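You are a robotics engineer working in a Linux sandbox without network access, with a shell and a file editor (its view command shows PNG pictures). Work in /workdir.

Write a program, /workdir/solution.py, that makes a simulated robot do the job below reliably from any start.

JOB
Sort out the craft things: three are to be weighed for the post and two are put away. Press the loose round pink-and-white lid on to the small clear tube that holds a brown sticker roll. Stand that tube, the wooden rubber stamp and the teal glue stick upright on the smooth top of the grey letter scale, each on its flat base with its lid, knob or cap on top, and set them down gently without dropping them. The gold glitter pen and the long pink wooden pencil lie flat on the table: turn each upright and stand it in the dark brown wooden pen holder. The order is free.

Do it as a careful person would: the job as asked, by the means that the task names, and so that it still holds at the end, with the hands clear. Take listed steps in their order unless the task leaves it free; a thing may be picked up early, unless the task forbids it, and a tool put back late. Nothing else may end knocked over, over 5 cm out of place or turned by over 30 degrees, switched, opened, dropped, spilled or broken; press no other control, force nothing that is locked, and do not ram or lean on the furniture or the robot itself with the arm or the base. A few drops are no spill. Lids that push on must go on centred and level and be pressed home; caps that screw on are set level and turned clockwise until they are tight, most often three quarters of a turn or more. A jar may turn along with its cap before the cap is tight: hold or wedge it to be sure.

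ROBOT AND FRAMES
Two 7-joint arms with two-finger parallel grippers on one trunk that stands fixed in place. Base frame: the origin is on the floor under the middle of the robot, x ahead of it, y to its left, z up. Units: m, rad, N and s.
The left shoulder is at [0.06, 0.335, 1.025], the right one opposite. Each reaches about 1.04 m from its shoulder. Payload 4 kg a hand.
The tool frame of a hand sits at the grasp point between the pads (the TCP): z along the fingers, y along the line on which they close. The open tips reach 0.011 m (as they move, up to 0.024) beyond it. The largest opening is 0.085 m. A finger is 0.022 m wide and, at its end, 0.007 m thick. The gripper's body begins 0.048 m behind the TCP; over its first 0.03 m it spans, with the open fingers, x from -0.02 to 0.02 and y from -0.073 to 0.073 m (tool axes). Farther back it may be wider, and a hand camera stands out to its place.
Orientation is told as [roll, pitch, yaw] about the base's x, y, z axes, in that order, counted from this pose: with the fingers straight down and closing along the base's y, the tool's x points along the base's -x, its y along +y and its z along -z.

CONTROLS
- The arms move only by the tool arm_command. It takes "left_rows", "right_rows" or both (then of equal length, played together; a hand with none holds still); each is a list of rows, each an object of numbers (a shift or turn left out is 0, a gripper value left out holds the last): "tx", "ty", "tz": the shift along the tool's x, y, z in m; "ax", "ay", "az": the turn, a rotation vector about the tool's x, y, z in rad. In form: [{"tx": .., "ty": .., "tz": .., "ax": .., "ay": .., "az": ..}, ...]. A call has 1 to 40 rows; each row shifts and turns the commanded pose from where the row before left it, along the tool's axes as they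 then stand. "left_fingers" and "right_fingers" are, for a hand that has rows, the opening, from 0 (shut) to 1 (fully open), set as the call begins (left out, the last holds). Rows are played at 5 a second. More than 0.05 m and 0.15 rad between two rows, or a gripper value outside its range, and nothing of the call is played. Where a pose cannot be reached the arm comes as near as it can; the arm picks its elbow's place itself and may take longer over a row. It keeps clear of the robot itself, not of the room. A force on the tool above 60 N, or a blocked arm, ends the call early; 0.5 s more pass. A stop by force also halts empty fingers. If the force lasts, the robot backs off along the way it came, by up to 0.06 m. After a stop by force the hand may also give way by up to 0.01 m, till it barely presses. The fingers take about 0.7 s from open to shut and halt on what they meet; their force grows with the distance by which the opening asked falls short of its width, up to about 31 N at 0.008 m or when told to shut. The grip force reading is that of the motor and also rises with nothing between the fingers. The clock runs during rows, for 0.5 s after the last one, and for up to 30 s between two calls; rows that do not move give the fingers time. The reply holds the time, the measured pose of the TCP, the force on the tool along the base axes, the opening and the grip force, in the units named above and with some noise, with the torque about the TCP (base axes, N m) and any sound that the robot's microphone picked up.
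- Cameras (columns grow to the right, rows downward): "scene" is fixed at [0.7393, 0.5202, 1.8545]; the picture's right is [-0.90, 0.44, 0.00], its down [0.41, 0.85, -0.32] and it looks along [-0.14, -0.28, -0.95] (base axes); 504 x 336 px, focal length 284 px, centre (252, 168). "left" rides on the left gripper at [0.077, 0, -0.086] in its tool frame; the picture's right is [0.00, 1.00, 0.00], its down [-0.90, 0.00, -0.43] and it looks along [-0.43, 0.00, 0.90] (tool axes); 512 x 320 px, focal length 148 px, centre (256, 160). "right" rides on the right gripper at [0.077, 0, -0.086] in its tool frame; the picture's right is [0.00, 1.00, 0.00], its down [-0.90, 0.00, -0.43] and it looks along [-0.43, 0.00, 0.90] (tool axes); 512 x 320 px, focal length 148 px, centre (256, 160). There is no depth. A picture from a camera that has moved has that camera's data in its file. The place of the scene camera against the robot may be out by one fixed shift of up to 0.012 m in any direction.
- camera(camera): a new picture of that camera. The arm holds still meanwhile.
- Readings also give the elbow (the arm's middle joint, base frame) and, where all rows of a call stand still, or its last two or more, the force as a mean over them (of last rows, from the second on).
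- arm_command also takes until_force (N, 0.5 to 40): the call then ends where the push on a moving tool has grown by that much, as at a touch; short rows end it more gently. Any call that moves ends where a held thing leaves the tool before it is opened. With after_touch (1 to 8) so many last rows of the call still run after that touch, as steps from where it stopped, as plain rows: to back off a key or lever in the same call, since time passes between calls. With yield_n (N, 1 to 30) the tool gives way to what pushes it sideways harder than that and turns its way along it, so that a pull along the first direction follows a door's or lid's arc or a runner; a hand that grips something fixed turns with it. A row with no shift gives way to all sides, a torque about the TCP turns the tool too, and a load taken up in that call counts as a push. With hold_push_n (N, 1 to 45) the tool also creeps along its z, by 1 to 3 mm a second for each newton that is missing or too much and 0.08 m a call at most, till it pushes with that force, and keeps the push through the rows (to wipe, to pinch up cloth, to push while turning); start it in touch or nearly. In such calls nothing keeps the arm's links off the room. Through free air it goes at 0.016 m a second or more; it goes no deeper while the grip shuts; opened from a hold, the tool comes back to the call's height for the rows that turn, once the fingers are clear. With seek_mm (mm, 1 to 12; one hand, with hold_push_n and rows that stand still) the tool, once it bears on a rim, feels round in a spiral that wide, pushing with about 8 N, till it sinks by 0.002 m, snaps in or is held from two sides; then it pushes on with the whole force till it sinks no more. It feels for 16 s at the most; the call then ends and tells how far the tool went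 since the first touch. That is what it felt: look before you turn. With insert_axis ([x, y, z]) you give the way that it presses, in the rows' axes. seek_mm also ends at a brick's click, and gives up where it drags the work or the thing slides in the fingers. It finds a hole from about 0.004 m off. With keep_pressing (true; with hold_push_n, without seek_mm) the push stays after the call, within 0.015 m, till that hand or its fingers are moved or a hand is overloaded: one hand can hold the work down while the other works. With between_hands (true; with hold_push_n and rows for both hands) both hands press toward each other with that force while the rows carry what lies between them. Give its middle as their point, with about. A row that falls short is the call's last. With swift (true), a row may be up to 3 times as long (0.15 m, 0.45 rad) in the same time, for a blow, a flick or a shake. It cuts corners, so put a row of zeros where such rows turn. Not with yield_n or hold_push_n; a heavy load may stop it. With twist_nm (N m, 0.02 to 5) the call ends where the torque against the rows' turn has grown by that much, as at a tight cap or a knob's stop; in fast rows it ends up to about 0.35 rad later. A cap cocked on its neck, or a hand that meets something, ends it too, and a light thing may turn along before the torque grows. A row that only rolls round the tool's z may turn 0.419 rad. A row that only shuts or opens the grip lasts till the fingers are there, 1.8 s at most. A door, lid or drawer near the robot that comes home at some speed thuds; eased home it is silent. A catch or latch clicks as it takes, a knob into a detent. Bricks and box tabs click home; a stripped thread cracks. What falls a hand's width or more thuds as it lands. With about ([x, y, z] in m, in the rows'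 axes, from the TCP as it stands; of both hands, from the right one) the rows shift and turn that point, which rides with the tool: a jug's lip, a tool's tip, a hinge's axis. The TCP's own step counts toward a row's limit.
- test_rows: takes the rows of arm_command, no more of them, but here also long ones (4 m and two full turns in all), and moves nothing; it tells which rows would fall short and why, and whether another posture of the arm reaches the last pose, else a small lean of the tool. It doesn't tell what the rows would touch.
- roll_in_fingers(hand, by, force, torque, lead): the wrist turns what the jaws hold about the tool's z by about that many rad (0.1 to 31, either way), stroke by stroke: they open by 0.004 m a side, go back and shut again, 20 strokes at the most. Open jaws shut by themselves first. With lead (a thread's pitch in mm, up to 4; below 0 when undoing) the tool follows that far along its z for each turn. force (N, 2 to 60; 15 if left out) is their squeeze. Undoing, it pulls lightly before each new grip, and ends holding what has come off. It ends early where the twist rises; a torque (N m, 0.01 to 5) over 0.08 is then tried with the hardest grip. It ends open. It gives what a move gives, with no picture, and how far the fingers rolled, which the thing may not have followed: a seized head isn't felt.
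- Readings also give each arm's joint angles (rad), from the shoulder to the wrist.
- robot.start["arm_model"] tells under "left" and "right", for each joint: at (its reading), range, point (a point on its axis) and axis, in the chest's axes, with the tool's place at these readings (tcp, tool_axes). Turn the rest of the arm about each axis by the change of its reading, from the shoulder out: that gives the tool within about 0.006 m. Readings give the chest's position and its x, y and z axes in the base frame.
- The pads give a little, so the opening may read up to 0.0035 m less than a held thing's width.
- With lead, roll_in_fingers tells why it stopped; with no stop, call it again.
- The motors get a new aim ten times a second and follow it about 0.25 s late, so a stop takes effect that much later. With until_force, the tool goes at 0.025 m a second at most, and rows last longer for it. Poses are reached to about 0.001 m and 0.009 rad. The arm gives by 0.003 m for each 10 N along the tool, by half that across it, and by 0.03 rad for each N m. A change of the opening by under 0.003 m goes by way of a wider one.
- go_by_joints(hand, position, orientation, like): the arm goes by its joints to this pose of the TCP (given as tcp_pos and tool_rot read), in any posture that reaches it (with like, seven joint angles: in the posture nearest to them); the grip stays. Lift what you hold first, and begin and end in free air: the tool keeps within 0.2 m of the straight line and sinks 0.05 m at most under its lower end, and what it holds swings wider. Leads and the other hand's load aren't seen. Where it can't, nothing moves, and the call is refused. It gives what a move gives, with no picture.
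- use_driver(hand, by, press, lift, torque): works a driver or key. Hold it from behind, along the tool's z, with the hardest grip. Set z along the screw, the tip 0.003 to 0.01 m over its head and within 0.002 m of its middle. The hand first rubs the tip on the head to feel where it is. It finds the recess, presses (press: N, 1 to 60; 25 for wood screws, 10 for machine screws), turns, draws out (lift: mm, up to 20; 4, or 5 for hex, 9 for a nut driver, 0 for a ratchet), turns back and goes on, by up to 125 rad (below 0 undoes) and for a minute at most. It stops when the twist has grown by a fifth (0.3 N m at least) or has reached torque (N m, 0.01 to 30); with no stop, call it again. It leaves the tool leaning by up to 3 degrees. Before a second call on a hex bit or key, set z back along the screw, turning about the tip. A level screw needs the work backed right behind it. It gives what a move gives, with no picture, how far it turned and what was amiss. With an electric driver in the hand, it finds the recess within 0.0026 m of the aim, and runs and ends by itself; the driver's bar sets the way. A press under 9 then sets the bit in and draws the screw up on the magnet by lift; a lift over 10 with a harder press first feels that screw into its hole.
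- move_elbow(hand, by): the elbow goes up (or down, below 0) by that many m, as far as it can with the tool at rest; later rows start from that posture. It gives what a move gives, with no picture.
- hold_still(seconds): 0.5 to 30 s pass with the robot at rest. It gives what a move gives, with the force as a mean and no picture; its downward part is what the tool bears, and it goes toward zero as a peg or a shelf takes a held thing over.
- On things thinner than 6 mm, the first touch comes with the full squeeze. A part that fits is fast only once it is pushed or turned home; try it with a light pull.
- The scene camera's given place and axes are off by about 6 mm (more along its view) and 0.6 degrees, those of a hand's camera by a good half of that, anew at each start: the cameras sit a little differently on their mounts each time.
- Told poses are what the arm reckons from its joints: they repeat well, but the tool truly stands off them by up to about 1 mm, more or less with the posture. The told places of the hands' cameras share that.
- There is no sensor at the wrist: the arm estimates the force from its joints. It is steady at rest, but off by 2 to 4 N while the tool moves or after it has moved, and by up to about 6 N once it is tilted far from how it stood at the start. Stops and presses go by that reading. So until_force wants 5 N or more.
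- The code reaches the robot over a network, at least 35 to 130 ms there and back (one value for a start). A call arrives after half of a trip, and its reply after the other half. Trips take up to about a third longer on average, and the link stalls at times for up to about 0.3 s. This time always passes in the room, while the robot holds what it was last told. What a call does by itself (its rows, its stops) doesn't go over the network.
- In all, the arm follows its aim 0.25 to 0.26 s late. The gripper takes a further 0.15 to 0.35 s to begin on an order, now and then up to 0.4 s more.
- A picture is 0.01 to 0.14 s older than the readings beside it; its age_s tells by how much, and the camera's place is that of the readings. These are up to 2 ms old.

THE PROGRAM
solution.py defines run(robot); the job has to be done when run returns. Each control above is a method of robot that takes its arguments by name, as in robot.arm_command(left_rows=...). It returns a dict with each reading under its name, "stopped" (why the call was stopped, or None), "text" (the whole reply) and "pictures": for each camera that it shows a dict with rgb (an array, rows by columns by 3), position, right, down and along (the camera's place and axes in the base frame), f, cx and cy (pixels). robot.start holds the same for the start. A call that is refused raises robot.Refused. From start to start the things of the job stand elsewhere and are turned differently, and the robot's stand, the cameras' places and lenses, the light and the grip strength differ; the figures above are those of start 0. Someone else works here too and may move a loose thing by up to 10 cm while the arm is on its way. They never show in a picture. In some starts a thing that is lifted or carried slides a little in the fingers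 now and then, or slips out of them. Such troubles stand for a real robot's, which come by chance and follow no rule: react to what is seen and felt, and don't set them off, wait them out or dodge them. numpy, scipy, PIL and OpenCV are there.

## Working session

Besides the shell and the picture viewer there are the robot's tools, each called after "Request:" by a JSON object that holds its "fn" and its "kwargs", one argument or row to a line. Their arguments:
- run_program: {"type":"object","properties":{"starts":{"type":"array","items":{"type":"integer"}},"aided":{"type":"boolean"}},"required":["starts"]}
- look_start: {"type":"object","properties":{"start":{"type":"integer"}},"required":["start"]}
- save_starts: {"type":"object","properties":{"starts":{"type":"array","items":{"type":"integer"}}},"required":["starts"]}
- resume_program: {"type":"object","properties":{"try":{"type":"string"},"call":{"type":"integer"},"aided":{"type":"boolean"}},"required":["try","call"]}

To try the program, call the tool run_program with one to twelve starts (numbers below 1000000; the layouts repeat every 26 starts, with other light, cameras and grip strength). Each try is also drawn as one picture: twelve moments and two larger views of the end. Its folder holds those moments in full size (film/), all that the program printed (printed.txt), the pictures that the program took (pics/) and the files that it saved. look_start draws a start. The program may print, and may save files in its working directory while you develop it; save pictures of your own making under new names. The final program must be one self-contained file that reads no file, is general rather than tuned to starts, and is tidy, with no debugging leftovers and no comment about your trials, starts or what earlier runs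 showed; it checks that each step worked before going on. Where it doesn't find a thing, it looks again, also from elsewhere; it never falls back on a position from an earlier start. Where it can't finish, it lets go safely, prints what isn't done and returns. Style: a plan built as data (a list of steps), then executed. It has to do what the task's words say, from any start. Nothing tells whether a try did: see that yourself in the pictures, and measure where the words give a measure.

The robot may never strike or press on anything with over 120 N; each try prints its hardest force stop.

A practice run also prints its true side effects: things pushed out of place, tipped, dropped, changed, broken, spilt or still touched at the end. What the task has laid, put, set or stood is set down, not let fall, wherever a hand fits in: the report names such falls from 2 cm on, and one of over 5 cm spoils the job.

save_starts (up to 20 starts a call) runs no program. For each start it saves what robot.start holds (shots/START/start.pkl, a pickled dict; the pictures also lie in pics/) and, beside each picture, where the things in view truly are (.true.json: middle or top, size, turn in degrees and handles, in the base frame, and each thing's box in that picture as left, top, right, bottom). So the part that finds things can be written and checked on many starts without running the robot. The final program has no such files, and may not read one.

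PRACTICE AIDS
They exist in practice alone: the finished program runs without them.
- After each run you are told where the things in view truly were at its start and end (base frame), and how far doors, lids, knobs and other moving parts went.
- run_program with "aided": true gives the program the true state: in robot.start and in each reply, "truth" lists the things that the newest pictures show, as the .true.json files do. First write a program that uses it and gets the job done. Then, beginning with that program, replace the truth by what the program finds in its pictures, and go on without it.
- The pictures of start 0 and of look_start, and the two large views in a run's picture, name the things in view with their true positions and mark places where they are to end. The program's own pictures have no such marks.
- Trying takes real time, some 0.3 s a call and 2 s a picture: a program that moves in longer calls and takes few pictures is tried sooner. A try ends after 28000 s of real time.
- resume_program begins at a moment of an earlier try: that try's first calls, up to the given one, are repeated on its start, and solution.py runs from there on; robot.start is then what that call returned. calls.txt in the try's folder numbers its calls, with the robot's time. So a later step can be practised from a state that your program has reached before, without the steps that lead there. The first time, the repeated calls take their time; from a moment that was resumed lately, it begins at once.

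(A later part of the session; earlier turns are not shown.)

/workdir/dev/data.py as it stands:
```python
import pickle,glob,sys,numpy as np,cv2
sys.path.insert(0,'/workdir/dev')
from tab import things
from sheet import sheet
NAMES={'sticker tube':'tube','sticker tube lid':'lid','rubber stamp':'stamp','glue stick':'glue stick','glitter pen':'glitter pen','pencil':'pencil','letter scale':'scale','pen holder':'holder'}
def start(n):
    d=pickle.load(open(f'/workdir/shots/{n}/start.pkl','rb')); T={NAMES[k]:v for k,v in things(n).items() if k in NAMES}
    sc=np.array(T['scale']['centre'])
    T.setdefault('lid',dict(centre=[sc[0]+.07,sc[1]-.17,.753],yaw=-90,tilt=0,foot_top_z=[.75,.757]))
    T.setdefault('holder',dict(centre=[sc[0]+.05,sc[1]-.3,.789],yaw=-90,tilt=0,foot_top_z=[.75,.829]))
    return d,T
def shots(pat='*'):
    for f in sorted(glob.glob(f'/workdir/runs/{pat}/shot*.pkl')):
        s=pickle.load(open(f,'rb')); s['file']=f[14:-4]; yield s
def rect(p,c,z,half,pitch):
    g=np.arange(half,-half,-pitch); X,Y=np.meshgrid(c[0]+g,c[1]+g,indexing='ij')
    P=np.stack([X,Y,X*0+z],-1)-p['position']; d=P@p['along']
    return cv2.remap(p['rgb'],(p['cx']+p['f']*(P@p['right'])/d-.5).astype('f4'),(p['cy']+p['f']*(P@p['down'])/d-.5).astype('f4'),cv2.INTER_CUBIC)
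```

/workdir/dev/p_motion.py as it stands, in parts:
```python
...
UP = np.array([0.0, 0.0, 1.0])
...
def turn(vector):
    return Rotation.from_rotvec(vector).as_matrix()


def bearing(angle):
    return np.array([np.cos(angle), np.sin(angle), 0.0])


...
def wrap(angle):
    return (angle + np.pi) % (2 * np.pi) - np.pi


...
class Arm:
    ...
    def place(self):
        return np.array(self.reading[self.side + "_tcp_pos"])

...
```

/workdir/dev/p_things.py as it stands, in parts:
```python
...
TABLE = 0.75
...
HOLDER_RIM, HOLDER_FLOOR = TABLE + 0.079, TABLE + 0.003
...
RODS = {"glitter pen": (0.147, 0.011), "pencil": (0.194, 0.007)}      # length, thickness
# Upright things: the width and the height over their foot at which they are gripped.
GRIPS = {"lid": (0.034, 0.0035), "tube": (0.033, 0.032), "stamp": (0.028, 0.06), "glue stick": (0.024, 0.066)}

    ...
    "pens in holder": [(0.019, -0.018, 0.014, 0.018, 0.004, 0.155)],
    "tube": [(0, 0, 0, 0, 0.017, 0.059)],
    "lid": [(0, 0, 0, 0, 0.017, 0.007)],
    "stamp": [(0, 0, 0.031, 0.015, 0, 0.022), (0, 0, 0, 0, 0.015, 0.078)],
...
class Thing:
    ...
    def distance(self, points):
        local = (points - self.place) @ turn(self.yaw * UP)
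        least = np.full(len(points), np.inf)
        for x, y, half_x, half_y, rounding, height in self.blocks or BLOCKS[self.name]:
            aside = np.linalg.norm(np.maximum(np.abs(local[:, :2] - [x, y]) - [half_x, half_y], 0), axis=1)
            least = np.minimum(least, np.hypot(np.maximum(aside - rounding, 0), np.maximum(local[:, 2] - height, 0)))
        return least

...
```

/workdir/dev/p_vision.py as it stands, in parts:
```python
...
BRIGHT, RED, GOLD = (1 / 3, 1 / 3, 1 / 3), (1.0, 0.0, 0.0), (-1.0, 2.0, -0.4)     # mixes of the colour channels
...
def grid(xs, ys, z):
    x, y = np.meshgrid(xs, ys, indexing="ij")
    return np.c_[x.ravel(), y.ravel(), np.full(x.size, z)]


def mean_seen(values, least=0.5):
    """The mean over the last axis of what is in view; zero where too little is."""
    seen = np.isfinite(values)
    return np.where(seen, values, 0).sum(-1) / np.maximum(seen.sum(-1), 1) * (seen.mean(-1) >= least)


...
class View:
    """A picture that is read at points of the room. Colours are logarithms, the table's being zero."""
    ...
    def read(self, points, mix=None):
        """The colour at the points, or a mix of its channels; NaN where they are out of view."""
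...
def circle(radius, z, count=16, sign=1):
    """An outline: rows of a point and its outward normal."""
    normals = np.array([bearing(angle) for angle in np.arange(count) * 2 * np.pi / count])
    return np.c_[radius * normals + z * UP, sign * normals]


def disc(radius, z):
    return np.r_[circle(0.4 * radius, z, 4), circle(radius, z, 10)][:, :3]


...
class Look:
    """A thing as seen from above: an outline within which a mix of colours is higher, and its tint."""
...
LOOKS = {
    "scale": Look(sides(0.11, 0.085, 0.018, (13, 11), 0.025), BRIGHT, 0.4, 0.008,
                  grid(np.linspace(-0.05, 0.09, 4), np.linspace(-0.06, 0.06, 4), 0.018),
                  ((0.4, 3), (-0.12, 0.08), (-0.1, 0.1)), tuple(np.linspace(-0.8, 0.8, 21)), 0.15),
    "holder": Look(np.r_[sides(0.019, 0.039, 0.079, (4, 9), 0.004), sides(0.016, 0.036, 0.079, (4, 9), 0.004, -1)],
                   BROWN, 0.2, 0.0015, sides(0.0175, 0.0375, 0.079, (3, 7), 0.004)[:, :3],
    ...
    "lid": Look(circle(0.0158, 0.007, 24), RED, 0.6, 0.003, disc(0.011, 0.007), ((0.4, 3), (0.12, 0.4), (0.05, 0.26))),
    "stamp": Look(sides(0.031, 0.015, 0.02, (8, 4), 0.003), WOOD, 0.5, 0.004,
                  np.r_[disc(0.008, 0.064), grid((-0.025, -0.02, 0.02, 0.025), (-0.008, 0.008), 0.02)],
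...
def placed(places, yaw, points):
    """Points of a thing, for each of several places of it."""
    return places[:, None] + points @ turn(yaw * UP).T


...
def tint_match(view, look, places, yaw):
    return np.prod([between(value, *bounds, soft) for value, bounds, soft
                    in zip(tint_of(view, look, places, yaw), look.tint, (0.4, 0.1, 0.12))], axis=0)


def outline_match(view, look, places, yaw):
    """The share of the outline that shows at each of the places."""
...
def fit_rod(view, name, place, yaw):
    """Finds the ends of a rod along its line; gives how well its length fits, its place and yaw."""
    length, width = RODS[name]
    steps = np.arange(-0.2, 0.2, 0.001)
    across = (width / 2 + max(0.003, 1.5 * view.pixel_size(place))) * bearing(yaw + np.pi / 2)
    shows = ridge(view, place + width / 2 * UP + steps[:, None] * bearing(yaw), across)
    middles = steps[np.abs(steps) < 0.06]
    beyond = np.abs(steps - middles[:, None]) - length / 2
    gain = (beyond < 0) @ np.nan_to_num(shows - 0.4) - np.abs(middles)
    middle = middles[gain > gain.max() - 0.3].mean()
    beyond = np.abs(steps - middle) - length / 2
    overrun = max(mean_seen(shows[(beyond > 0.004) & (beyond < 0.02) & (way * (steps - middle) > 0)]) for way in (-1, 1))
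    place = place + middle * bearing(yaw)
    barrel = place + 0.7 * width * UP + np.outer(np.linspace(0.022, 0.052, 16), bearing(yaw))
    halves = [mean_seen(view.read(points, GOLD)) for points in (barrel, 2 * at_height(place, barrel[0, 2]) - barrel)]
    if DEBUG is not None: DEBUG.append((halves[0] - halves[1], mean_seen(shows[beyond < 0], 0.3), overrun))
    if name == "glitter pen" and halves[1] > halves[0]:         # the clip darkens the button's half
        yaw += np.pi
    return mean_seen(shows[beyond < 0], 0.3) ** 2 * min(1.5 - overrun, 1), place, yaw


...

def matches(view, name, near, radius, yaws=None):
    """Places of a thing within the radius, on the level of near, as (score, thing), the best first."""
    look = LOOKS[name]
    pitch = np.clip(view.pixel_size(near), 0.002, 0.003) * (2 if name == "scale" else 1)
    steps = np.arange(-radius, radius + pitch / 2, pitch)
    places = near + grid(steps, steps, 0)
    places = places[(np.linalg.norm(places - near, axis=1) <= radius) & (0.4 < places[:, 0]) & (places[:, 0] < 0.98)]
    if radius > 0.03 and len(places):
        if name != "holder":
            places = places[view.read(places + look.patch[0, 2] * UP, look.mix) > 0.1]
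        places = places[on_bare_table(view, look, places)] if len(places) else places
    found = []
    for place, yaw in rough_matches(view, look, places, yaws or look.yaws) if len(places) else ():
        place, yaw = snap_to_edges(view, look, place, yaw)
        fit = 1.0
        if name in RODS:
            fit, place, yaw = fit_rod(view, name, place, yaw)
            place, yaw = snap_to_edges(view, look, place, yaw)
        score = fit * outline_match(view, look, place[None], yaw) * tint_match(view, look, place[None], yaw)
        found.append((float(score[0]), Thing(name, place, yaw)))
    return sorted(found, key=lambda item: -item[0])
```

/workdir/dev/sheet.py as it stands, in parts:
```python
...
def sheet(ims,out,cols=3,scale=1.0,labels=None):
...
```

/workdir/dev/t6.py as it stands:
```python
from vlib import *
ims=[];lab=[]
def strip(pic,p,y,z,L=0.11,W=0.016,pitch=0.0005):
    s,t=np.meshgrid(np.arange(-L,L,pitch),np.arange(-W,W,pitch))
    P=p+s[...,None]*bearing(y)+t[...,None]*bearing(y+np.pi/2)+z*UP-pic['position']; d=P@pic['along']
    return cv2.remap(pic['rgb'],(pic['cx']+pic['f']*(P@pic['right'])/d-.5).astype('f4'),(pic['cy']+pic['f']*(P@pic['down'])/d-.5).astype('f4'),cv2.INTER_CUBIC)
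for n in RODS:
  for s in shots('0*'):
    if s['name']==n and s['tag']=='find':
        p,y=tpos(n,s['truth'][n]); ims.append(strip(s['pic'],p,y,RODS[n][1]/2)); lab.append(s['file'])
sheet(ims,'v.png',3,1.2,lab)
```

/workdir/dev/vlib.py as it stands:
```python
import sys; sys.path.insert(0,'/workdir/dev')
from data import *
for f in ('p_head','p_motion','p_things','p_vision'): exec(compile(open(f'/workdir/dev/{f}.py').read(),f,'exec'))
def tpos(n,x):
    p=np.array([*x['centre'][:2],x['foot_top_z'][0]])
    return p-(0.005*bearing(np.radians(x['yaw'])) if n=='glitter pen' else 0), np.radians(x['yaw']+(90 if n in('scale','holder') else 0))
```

View /workdir/dev/v.png

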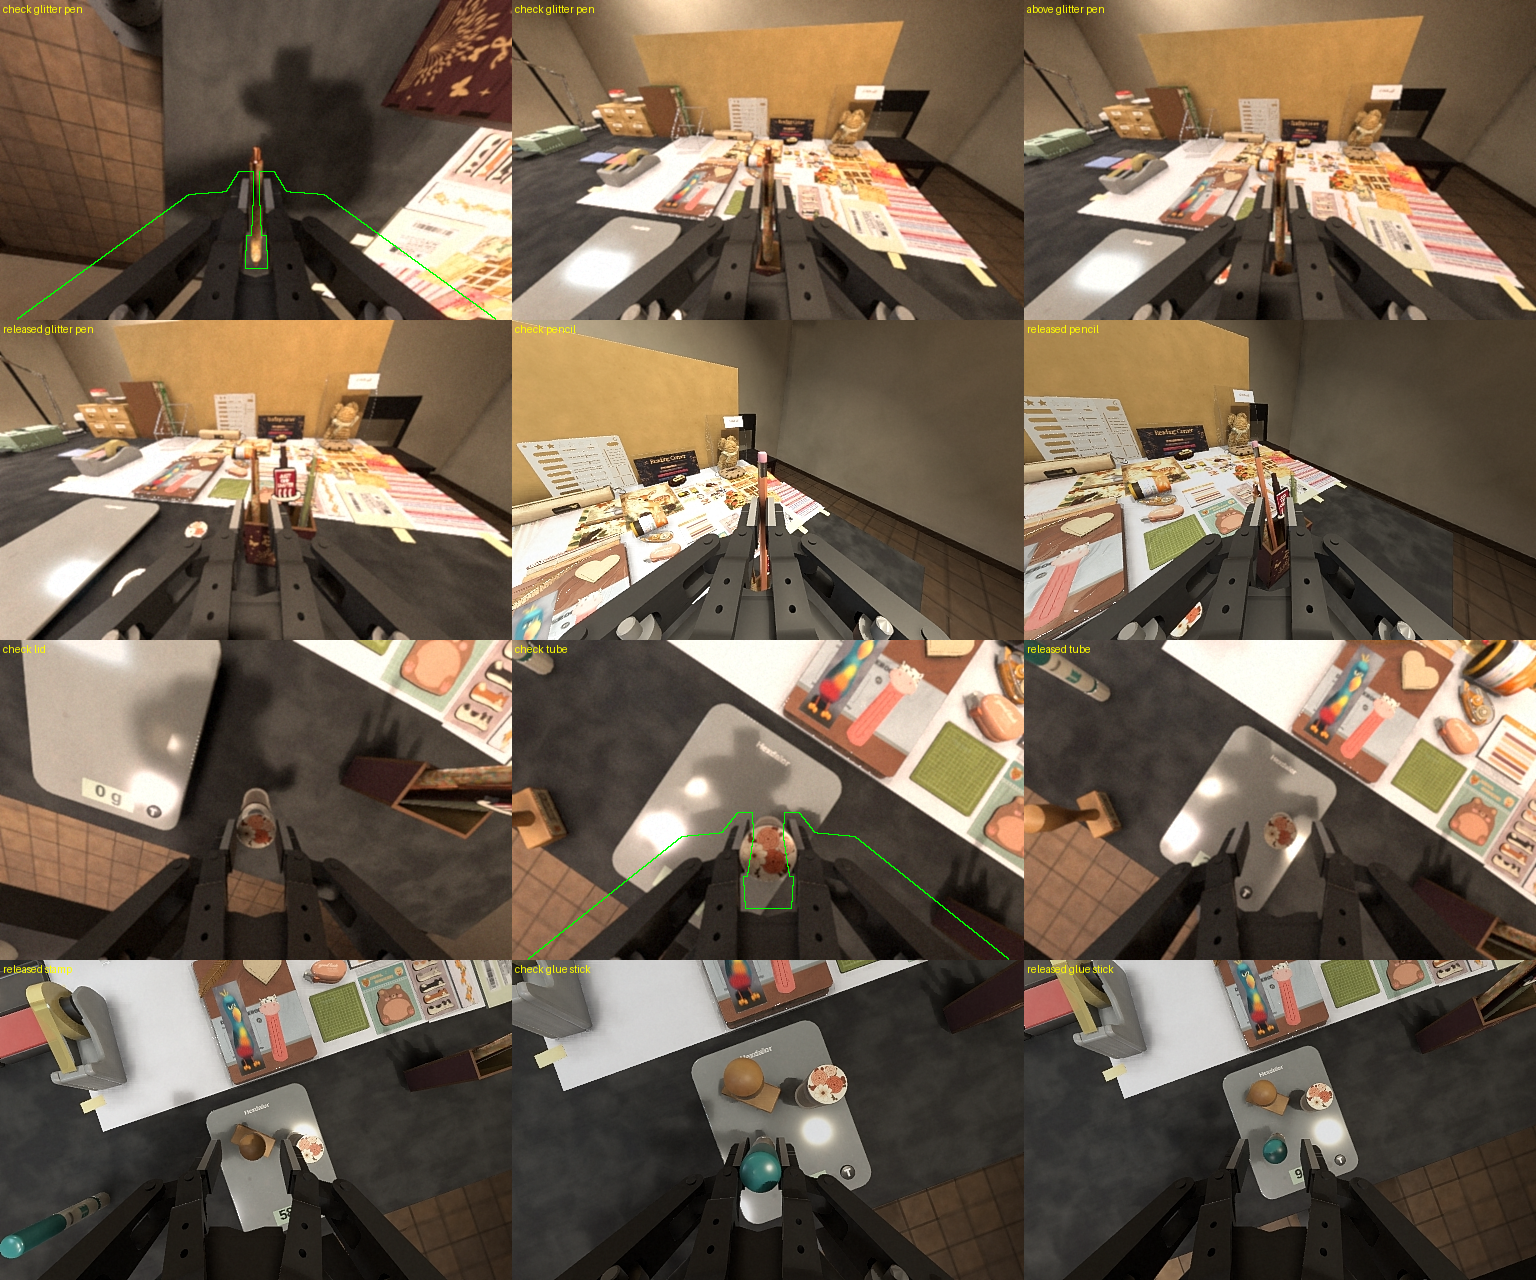

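```bash
cd /workdir/runs; for r in 010_start11 010_start16 010_start8; do grep pencil $r/notes.txt | cut -c1-105; done; cd ../dev; cat > t9.py <<'E'
from vlib import *
import collections
np.set_printoptions(linewidth=200,suppress=True)
R=pickle.load(open('rows.pkl','rb'))
# camera-frame errors after taking out the run's overhead error on the scale
base={}
for r in R:
    if r['key']==('scale','find'): base.setdefault((r['run'],r['cam']),[]).append(r['axes'][:2]@r['e'])
out=collections.defaultdict(list)
for r in R:
    k=(r['run'],r['cam'])
    if r['key'][1]!='nb' and k in base and r['g']>0.4:
        sh=np.mean(base[k],0)@r['axes'][:2]; d=r['rel']+[0,0,{'tube':.05,'glue stick':.088,'holder':.079}.get(r['key'][0],0)]
        e=r['e']-(sh-d*sh[2]/d[2])
        n=r['key'][0]
        if n in RODS: e=turn(-r['yaw']*UP)@e
        else: e=r['axes']@e
        dy=r['dy'] if n=='glitter pen' else (r['dy']+90)%180-90
        out[r['key']].append([*e[:2]*1000,dy if n in('scale','holder','stamp',*RODS) else 0])
for k in sorted(out):
    a=np.array(out[k]); print(k,'mean',a.mean(0).round(1),'sd',a.std(0).round(1),'max',abs(a).max(0).round(1))
print([np.round(r['dbg'][0],2).tolist() for r in R if r['key']==('glitter pen','find')])
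E
python t9.py
```

```text
 pencil gripped 59.4 gap 0.0067 in tool [-62.5  -0.1  20.2] [0.641, 0.474, 0.754] tilt 0 yaw 81.0  j [1.1
 pencil check 60.8 gap 0.0067 in tool [-62.4  -0.6  19.9] [0.641, 0.474, 0.785] tilt 0 yaw 81.0  j [1.096
 pencil check 69.7 gap 0.0067 in tool [-60.4  -1.2  20.6] [0.679, -0.212, 0.951] tilt 86 yaw -2.0  j [1.6
 pencil above 70.7 gap 0.0067 in tool [-60.7  -0.3  21.1] [0.696, -0.237, 0.952] tilt 86 yaw -2.0  j [1.4
 pencil check 76.4 gap 0.0067 in tool [-60.5  -1.8  20.9] [0.686, -0.237, 0.853] tilt 86 yaw 3.0  j [1.50
 pencil released 79.7 gap 0.0168 in tool [-63.2 -12.   69.2] [0.698, -0.237, 0.846] tilt 79 yaw 4.0  j [1
 pencil gripped 66.7 gap 0.0068 in tool [-61.4  -0.6  22.4] [0.791, 0.584, 0.754] tilt 9 yaw -72.0  j [0.
 pencil check 68.2 gap 0.0068 in tool [-61.5  -1.   23. ] [0.79, 0.584, 0.784] tilt 9 yaw -72.0  j [0.431
 pencil check 79.3 gap 0.0068 in tool [-60.7   2.   22.1] [0.725, -0.163, 0.951] tilt 86 yaw 179.0  j [1.
 pencil above 80.7 gap 0.0068 in tool [-61.6   1.1  21.9] [0.744, -0.187, 0.951] tilt 86 yaw -177.0  j [1
 pencil check 86.4 gap 0.0068 in tool [-61.4   1.7  21.8] [0.731, -0.187, 0.851] tilt 86 yaw -177.0  j [1
 pencil released 89.8 gap 0.0167 in tool [-62.1 -13.4  69.9] [0.748, -0.184, 0.846] tilt 80 yaw -174.0  j
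 pencil gripped 63.3 gap 0.0068 in tool [-61.9   0.3  20.1] [0.718, 0.519, 0.754] tilt 0 yaw -123.0  j [1
 pencil check 64.8 gap 0.0068 in tool [-62.3   0.2  19.9] [0.718, 0.519, 0.785] tilt 0 yaw -123.0  j [0.9
 pencil check 75.7 gap 0.0068 in tool [-61.4  -2.3  19.5] [0.728, -0.262, 0.951] tilt 86 yaw 2.0  j [1.33
 pencil above 77.7 gap 0.0068 in tool [-61.8   0.   20.5] [0.746, -0.287, 0.95] tilt 86 yaw -1.0  j [1.19
 pencil check 83.4 gap 0.0068 in tool [-61.7  -0.4  20.1] [0.734, -0.287, 0.853] tilt 86 yaw -1.0  j [1.2
 pencil released 86.7 gap 0.0167 in tool [-64.8 -11.3  69.6] [0.748, -0.287, 0.847] tilt 79 yaw 1.0  j [1
('closed', 'close') mean [ 0.1 -0.4  0. ] sd [0.6 0.8 0. ] max [1.2 1.4 0. ]
('closed', 'find') mean [-0.   0.2  0. ] sd [0.5 0.3 0. ] max [0.9 0.6 0. ]
('glitter pen', 'close') mean [-3.   0.4  0.2] sd [2.1 1.8 0.5] max [8.7 5.3 1. ]
('glitter pen', 'find') mean [ -1.1  -0.4 -10.6] sd [ 1.5  1.  42.2] max [  3.4   2.1 179.6]
('glue stick', 'close') mean [0.  0.6 0. ] sd [0.5 0.9 0. ] max [1.1 1.9 0. ]
('glue stick', 'find') mean [ 0.2 -0.2  0. ] sd [0.5 0.7 0. ] max [1.3 1.2 0. ]
('holder', 'find') mean [ 0.7 -0.4  0.3] sd [1.1 0.7 0.6] max [3.2 1.9 2.1]
('lid', 'close') mean [ 0.1 -0.4  0. ] sd [0.6 0.6 0. ] max [1.  1.5 0. ]
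('lid', 'find') mean [0.3 0.2 0. ] sd [0.3 0.3 0. ] max [0.8 0.7 0. ]
('pencil', 'close') mean [1.8 0.3 0.1] sd [3.3 1.2 0.4] max [7.5 3.6 0.6]
('pencil', 'find') mean [0.5 0.1 0.2] sd [1.  0.5 0.4] max [3.  1.  0.8]
('scale', 'find') mean [-0.  0.  0.] sd [0.2 0.1 0.3] max [0.5 0.3 0.5]
('stamp', 'close') mean [ 0.2 -0.9  0. ] sd [0.3 0.6 0.4] max [0.8 2.1 1.2]
('stamp', 'find') mean [0.2 0.1 0.1] sd [0.3 0.3 0.4] max [0.7 0.6 1. ]
('tube', 'close') mean [ 0.2 -0.   0. ] sd [0.6 0.5 0. ] max [0.9 1.1 0. ]
('tube', 'find') mean [0.2 0.3 0. ] sd [0.5 0.4 0. ] max [0.8 0.7 0. ]
[[-0.3, 1.0, 0.13], [0.67, 0.94, 0.11], [-0.23, 0.98, 0.05], [-0.3, 1.0, 0.29], [-0.33, 0.98, 0.07], [-0.24, 0.99, 0.19], [0.1, 1.0, 0.08], [-0.38, 0.97, 0.77], [-0.42, 1.0, 0.33], [-0.55, 0.97, 0.41], [-0.08, 1.0, 0.42], [0.25, 1.0, 0.24], [-0.23, 0.93, 0.12], [-0.3, 0.99, 0.36], [-0.35, 0.98, 0.11], [-0.54, 0.99, 0.14], [-0.42, 0.99, 0.11], [-0.41, 1.0, 0.2]]
```

```bash
cd /workdir/dev; export OMP_NUM_THREADS=1 OPENBLAS_NUM_THREADS=1; cat > t10.py <<'E'
from vlib import *
import matplotlib; 
E
python -c "import matplotlib" 2>&1; cat > t10.py <<'E'
from vlib import *
np.set_printoptions(linewidth=220,suppress=True)
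prof=[];tags=[]
S=np.arange(-0.08,0.0801,0.001)
for s in shots('0*'):
    if s['tag']=='find' and s.get('reading'):
        n='glitter pen'; x=s['truth'][n]; p,y=tpos(n,x)
        if p[2]>0.752: continue
        v=View(s['pic'],gap=s['reading'][s['cam']+'_finger_gap'])
        c=matches(v,n,p,0.012,[y])
        if not c or c[0][0]<0.7: continue
        t=c[0][1]; yy=y+wrap(2*(t.yaw-y))/2
        P=t.place+0.008*UP+S[:,None]*bearing(yy)
        a=np.stack([v.read(P+o*bearing(yy+np.pi/2)) for o in np.arange(-0.006,0.0061,0.001)])
        if np.isnan(a[:,15:-15]).any(): continue
        prof.append(a); tags.append(s['name']==n)
prof=np.array(prof); tags=np.array(tags); print(prof.shape)
pickle.dump((S,prof,tags),open('prof.pkl','wb'))
c=prof[:,5:8].mean(1); asym=c-c[:,::-1]
for name,mix in (('G',(0,1,0)),('G-R',(-1,1,0)),('B-R',(-1,0,1))):
    a=asym@np.array(mix); print(name,(np.nanmean(a,0)/np.nanstd(a,0))[82::3].round(1))
print((S[82::3]*1000).round())
side=np.minimum(prof[:,2],prof[:,10]); a=(side-side[:,::-1])[...,0]; print('side',(np.nanmean(a,0)/np.nanstd(a,0))[82::3].round(1))
def seg(a,lo,hi): return a[:,(S>=lo)&(S<=hi)].mean(1)
for name,mix in (('G',(0,1,0)),('G-R',(-1,1,0)),('GOLD',GOLD),('3G-2R',(-2,3,0))):
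    a=asym@np.array(mix)
    for nm,f in (('half',seg(a,.022,.052)),('step',seg(a,.024,.038)-seg(a,.004,.018)),('half-in',seg(a,.024,.052)-seg(a,.008,.02)),('half-end',seg(a,.024,.052)-seg(a,.059,.064)),('both',2*seg(a,.024,.052)-seg(a,.059,.064)-seg(a,.008,.02))):
        print(name,nm,'d',round(f.mean()/f.std(),2),'min',np.sort(f)[:3].round(2),'mean',f.mean().round(2))
E
python t10.py
```

```text
Traceback (most recent call last):
  File "<string>", line 1, in <module>
    import matplotlib
ModuleNotFoundError: No module named 'matplotlib'
(23, 13, 161, 3)
G [-0.3 -0.3 -0.2 -0.4 -0.5 -0.2  0.2  0.8  0.9  1.   0.9  1.1  1.   1.1  0.9  1.   0.8  0.8  0.8  0.1 -0.4 -0.4 -0.3  0.   0.3  0.3  0.3]
G-R [-0.7 -0.7 -0.8 -1.1 -1.2 -0.6  0.2  0.9  1.   1.   1.   1.2  1.2  1.4  1.5  1.5  1.2  1.1  1.   0.4 -0.3 -0.3 -0.2 -0.1 -0.4 -0.5 -0.3]
B-R [-0.7 -0.7 -0.6 -0.9 -1.  -0.7 -0.1  0.5  0.6  0.6  0.5  0.6  0.8  1.3  0.9  0.9  1.   0.9  0.9  0.3 -0.3 -0.3 -0.1 -0.1 -0.4 -0.5 -0.3]
[ 2.  5.  8. 11. 14. 17. 20. 23. 26. 29. 32. 35. 38. 41. 44. 47. 50. 53. 56. 59. 62. 65. 68. 71. 74. 77. 80.]
side [ 0.8  0.2  0.3  0.2  0.2  0.5  0.5  0.5  0.6  0.6  0.6  0.5  0.5  0.5  0.5  0.6  0.5  0.4 -0.  -0.3 -0.1  0.4  0.2  0.3  0.3  0.3  0.3]
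G half d 0.98 min [-0.5  -0.26 -0.08] mean 0.28
G step d 1.27 min [-0.29 -0.2   0.06] mean 0.33
G half-in d 1.25 min [-0.21 -0.15  0.04] mean 0.33
G half-end d 0.78 min [-0.54 -0.45 -0.33] mean 0.43
G both d 1.16 min [-0.69 -0.53 -0.08] mean 0.75
G-R half d 1.29 min [-0.14 -0.04 -0.01] mean 0.11
G-R step d 1.66 min [-0.05 -0.02  0.03] mean 0.16
G-R half-in d 1.89 min [-0.02 -0.02  0.04] mean 0.16
G-R half-end d 0.75 min [-0.23 -0.2  -0.09] mean 0.13
G-R both d 1.26 min [-0.25 -0.02 -0.  ] mean 0.29
GOLD half d 1.29 min [-0.34 -0.08 -0.06] mean 0.26
GOLD step d 1.68 min [-0.17  0.04  0.05] mean 0.33
GOLD half-in d 1.73 min [-0.11  0.05  0.06] mean 0.32
GOLD half-end d 0.82 min [-0.37 -0.36 -0.26] mean 0.36
GOLD both d 1.26 min [-0.37 -0.25 -0.06] mean 0.68
3G-2R half d 1.17 min [-0.77 -0.19 -0.09] mean 0.5
3G-2R step d 1.55 min [-0.4  -0.01  0.06] mean 0.64
3G-2R half-in d 1.65 min [-0.24  0.02  0.15] mean 0.65
3G-2R half-end d 0.78 min [-0.85 -0.78 -0.72] mean 0.68
3G-2R both d 1.23 min [-1.03 -0.57 -0.11] mean 1.33/workdir/dev/t10.py:21: RuntimeWarning: invalid value encountered in divide
  a=asym@np.array(mix); print(name,(np.nanmean(a,0)/np.nanstd(a,0))[82::3].round(1))
/workdir/dev/t10.py:23: RuntimeWarning: invalid value encountered in divide
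  side=np.minimum(prof[:,2],prof[:,10]); a=(side-side[:,::-1])[...,0]; print('side',(np.nanmean(a,0)/np.nanstd(a,0))[82::3].round(1))
```

```bash
cd /workdir/dev; export OMP_NUM_THREADS=1 OPENBLAS_NUM_THREADS=1; cat > t11.py <<'E'
from vlib import *
exec(open('t6.py').read().split('for n in RODS')[0])
n='glitter pen'
for s in shots('0*'):
    if s['name']==n and s['tag']=='close':
        p,y=tpos(n,s['truth'][n]); ims.append(strip(s['pic'],p,y,RODS[n][1]/2)); lab.append(s['file'])
S,prof,tags=pickle.load(open('prof.pkl','rb'))
for a,t in zip(prof,tags):
    im=np.clip(np.exp(np.nan_to_num(a))*55-10,0,255).astype('u1'); ims.append(cv2.resize(im,(440,64))); lab.append(t)
sheet(ims,'v.png',3,1.2,lab)
E
python t11.py
```

```text
(no output)
```

View /workdir/dev/v.png

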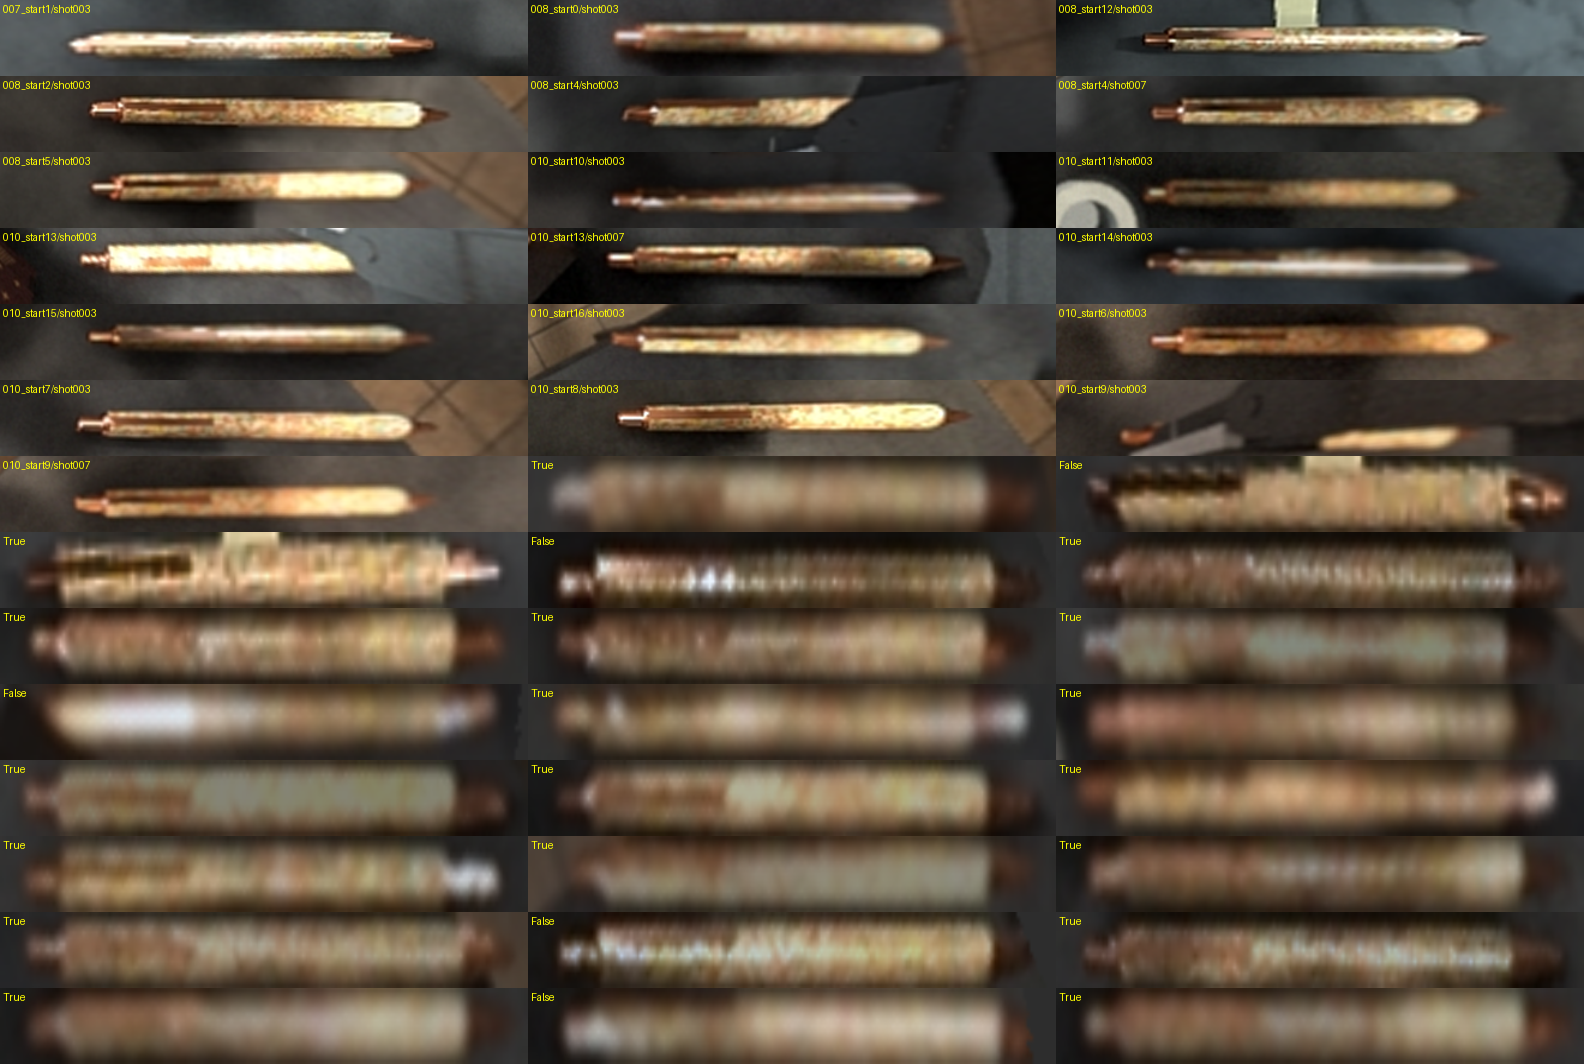

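```bash
cd /workdir/dev; export OMP_NUM_THREADS=1 OPENBLAS_NUM_THREADS=1; cat > t12.py <<'E'
from vlib import *
ims=[];lab=[]
for s in shots('0*'):
    if s['name']=='holder' and s['tag']=='find':
        p,y=tpos('holder',s['truth']['holder']); a=rect(s['pic'],p+[0.015,0,0],0.829,0.055,0.00055)
        ims.append(np.clip(255*(a/255)**0.7,0,255).astype('u1')); lab.append(s['file'][4:]+' %.2f'%s['pic']['position'][2])
sheet(ims[:32],'v.png',8,1.0,lab)
E
python t12.py
```

```text
(no output)
```

View /workdir/dev/v.png

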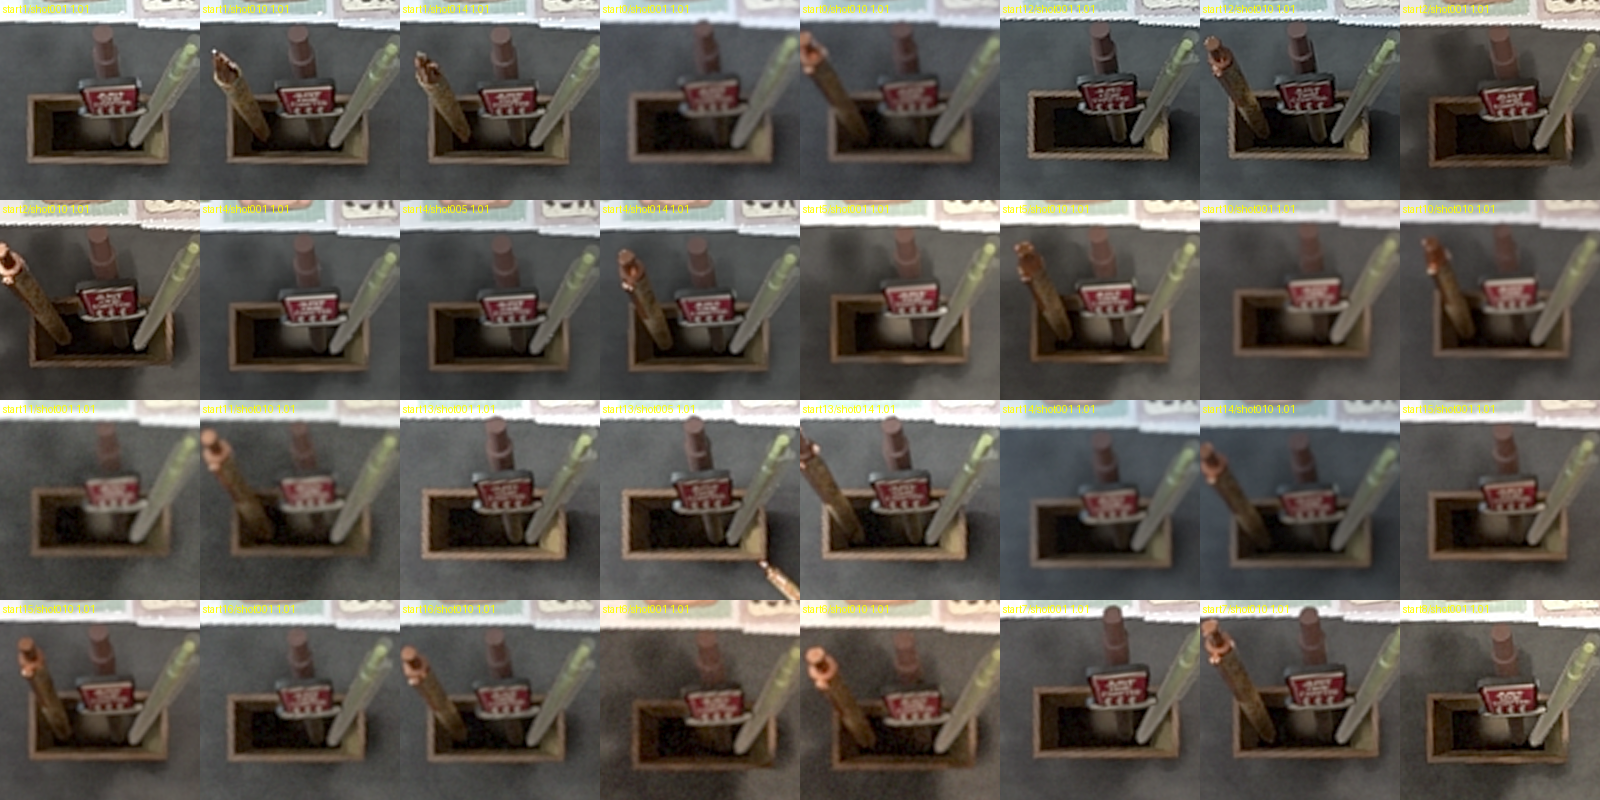

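```bash
cd /workdir/dev; export OMP_NUM_THREADS=1 OPENBLAS_NUM_THREADS=1; cp p_job.py old_job.py; python - <<'E'
s=open('p_vision.py').read()
a=s.index("    barrel = place + 0.7"); b=s.index("def matches(")
s=s[:a]+'''    if name == "glitter pen":
        gold = view.read(place + 0.7 * width * UP + steps[:, None] * bearing(yaw), GOLD)
        clip = [mean_seen(gold[np.abs(way * steps - 0.014) < 0.006]) - mean_seen(gold[np.abs(way * steps - 0.038) < 0.014])
                for way in (-1, 1)]
        yaw += np.pi * (clip[1] > clip[0])      # the pen's x axis points away from its dark clip
    return mean_seen(shows[beyond < 0], 0.3) ** 2 * min(1.7 - overrun, 1), place, yaw


'''+s[b:]
s=s.replace('''    "stamp": Look(''','''    "closed tube": Look(circle(0.0158, 0.059, 24), RED, 0.4, 0.003, disc(0.011, 0.059), ((0.2, 3), (0.12, 0.4), (0.05, 0.26))),
    "stamp": Look(''')
s+='''

def over_mouth(holder, half):
    """Points level with the rim over one half of the holder and beyond it, where pens lean."""
    points = grid(np.linspace(-0.013, 0.05, 32), half * np.linspace(0.005, 0.045, 20), HOLDER_RIM - TABLE)
    return placed(holder.place[None], holder.yaw, points)[0]


def free_half(view, holder):
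    """The half of the holder, as the sign of its y, that is dark and so empty."""
    return min((1, -1), key=lambda half: mean_seen(view.read(over_mouth(holder, half), BRIGHT)))


def warm_share(view, holder, half):
    """How much of the room over a half of the holder is taken by gold or pink."""
    red, green, _ = view.read(over_mouth(holder, half)).T
    return np.mean((red - green > 0.12) & (red > 0.05))
'''
open('p_vision.py','w').write(s)
s=open('p_things.py').read()
s=s.replace('''"tube": (0.033, 0.032),''','''"closed tube": (0.033, 0.024),''').replace('''    "tube": [(0, 0, 0, 0, 0.017, 0.059)],
''','''    "tube": [(0, 0, 0, 0, 0.017, 0.052)],
    "closed tube": [(0, 0, 0, 0, 0.017, 0.059)],
''')
open('p_things.py','w').write(s)
E
cat > t13.py <<'E'
from vlib import *
import collections
np.set_printoptions(linewidth=200,suppress=True)
out=collections.defaultdict(list)
for s in shots('0*'):
    if not s.get('reading'): continue
    T=s['truth']
    if s['name']=='holder':
        v=View(s['pic'],gap=s['reading'][s['cam']+'_finger_gap']); p,y=tpos('holder',T['holder']); h=matches(v,'holder',p,0.02)[0][1]
        b=[mean_seen(v.read(over_mouth(h,k),BRIGHT)) for k in (1,-1)]
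        out['holder',T['glitter pen']['centre'][2]>0.8].append([b[1]-b[0],warm_share(v,h,1)])
    if s['tag']=='released' and s['name'] not in RODS or s['name']=='scale' or s['name'] in('lid','tube') and s['tag'] in('gripped','check','close'):
        v=View(s['pic'],gap=s['reading'][s['cam']+'_finger_gap'])
        for n in ('tube','stamp','glue stick') if s['name']=='scale' else [s['name']]:
            p,y=tpos(n,T[n]); l='closed tube' if n=='tube' else n
            if s['name']=='scale' and p[2]<0.76 or n=='tube' and (T['lid']['centre'][2]<0.79 or s['tag'] in('gripped','check')): continue
            c=matches(v,l,p,0.012,[y]); P=p+grid(np.arange(-.008,.009,.002),np.arange(-.008,.009,.002),0)
            out[n,s['tag']].append([c[0][0] if c else 0,tint_match(v,LOOKS[l],P,y).max(),outline_match(v,LOOKS[l],P,y).max()])
for k,a in out.items():
    a=np.array(a); print(k,len(a),a.min(0).round(2),np.median(a,0).round(2),a.max(0).round(2))
E
python t13.py
```

```text
('holder', False) 18 [0.15 0.01] [0.42 0.08] [0.55 0.12]
('holder', True) 15 [0.17 0.07] [0.36 0.12] [0.57 0.18]
('lid', 'close') 14 [0.99 1.   0.98] [1.02 1.   1.02] [1.03 1.   1.03]
('lid', 'gripped') 14 [0.32 0.74 0.9 ] [0.9 1.  1. ] [1.02 1.   1.02]
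('lid', 'check') 28 [0.   0.46 0.47] [0.61 1.   0.76] [0.97 1.   1.01]
('tube', 'close') 14 [0.74 1.   0.74] [0.99 1.   1.01] [1.02 1.   1.03]
('tube', 'released') 14 [0.   1.   0.15] [0.37 1.   0.36] [0.7  1.   0.75]
('tube', 'find') 28 [0.   0.55 0.64] [0.91 1.   0.9 ] [0.97 1.   0.97]
('stamp', 'released') 14 [0.73 1.   0.72] [0.77 1.   0.77] [0.84 1.   0.84]
('stamp', 'find') 14 [0.58 1.   0.61] [0.78 1.   0.78] [0.83 1.   0.87]
('glue stick', 'released') 14 [0.91 1.   0.92] [0.93 1.   0.97] [1.   1.   1.01]
```

```bash
cd /workdir/dev; export OMP_NUM_THREADS=1 OPENBLAS_NUM_THREADS=1; python - <<'E'
s=open('p_vision.py').read()
a=s.index("def over_mouth(")
s=s[:a]+'''def best_match(view, name, near, radius, least, yaws=None, others=()):
    """The thing where it matches best, if it matches well enough where no other thing stands."""
    for score, thing in matches(view, name, near, radius, yaws):
        if score > least and all(other.distance(thing.place[None])[0] > 0.002 for other in others):
            return thing
    return None


def top_shows(view, thing):
    """Whether the colour of an upright thing's top shows where it should."""
    steps = np.arange(-0.008, 0.009, 0.002)
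    return tint_match(view, LOOKS[thing.name], thing.place + grid(steps, steps, 0), thing.yaw).max() > 0.7


def free_half(view, holder):
    """The half of the holder, as the sign of its y, that is dark and so empty."""
    def brightness(half):
        points = grid(np.linspace(-0.012, 0.012, 12), half * np.linspace(0.005, 0.032, 14), HOLDER_RIM - TABLE)
        return mean_seen(view.read(placed(holder.place[None], holder.yaw, points)[0], BRIGHT))
    return min((1, -1), key=brightness)


def warm_width(view, holder, half):
    """How wide the gold and pink things are, together, that lean out of a half of the holder."""
    corners = np.array([(0.026, 0.002), (0.026, 0.046), (-0.026, 0.046), (-0.026, 0.002)]) * [1, half]
    line = np.concatenate([np.arange(0, 1, 0.001 / np.linalg.norm(end - start))[:, None] * (end - start) + start
                           for start, end in zip(corners, corners[1:])])
    points = np.c_[line, np.full(len(line), HOLDER_RIM - TABLE)]
    red, _, blue = view.read(placed(holder.place[None], holder.yaw, points)[0]).T
    return 0.001 * np.sum(red - blue > 0.2)
'''
open('p_vision.py','w').write(s)
E
sed -i "s/b=\[mean_seen.*/b=[0,free_half(v,h)]/; s/warm_share(v,h,1)/1000*warm_width(v,h,1)/" t13.py; python t13.py | head -2
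```

```text
('holder', False) 18 [1. 0.] [1. 0.] [1. 0.]
('holder', True) 15 [ 1. 15.] [ 1. 17.] [ 1. 22.]
```

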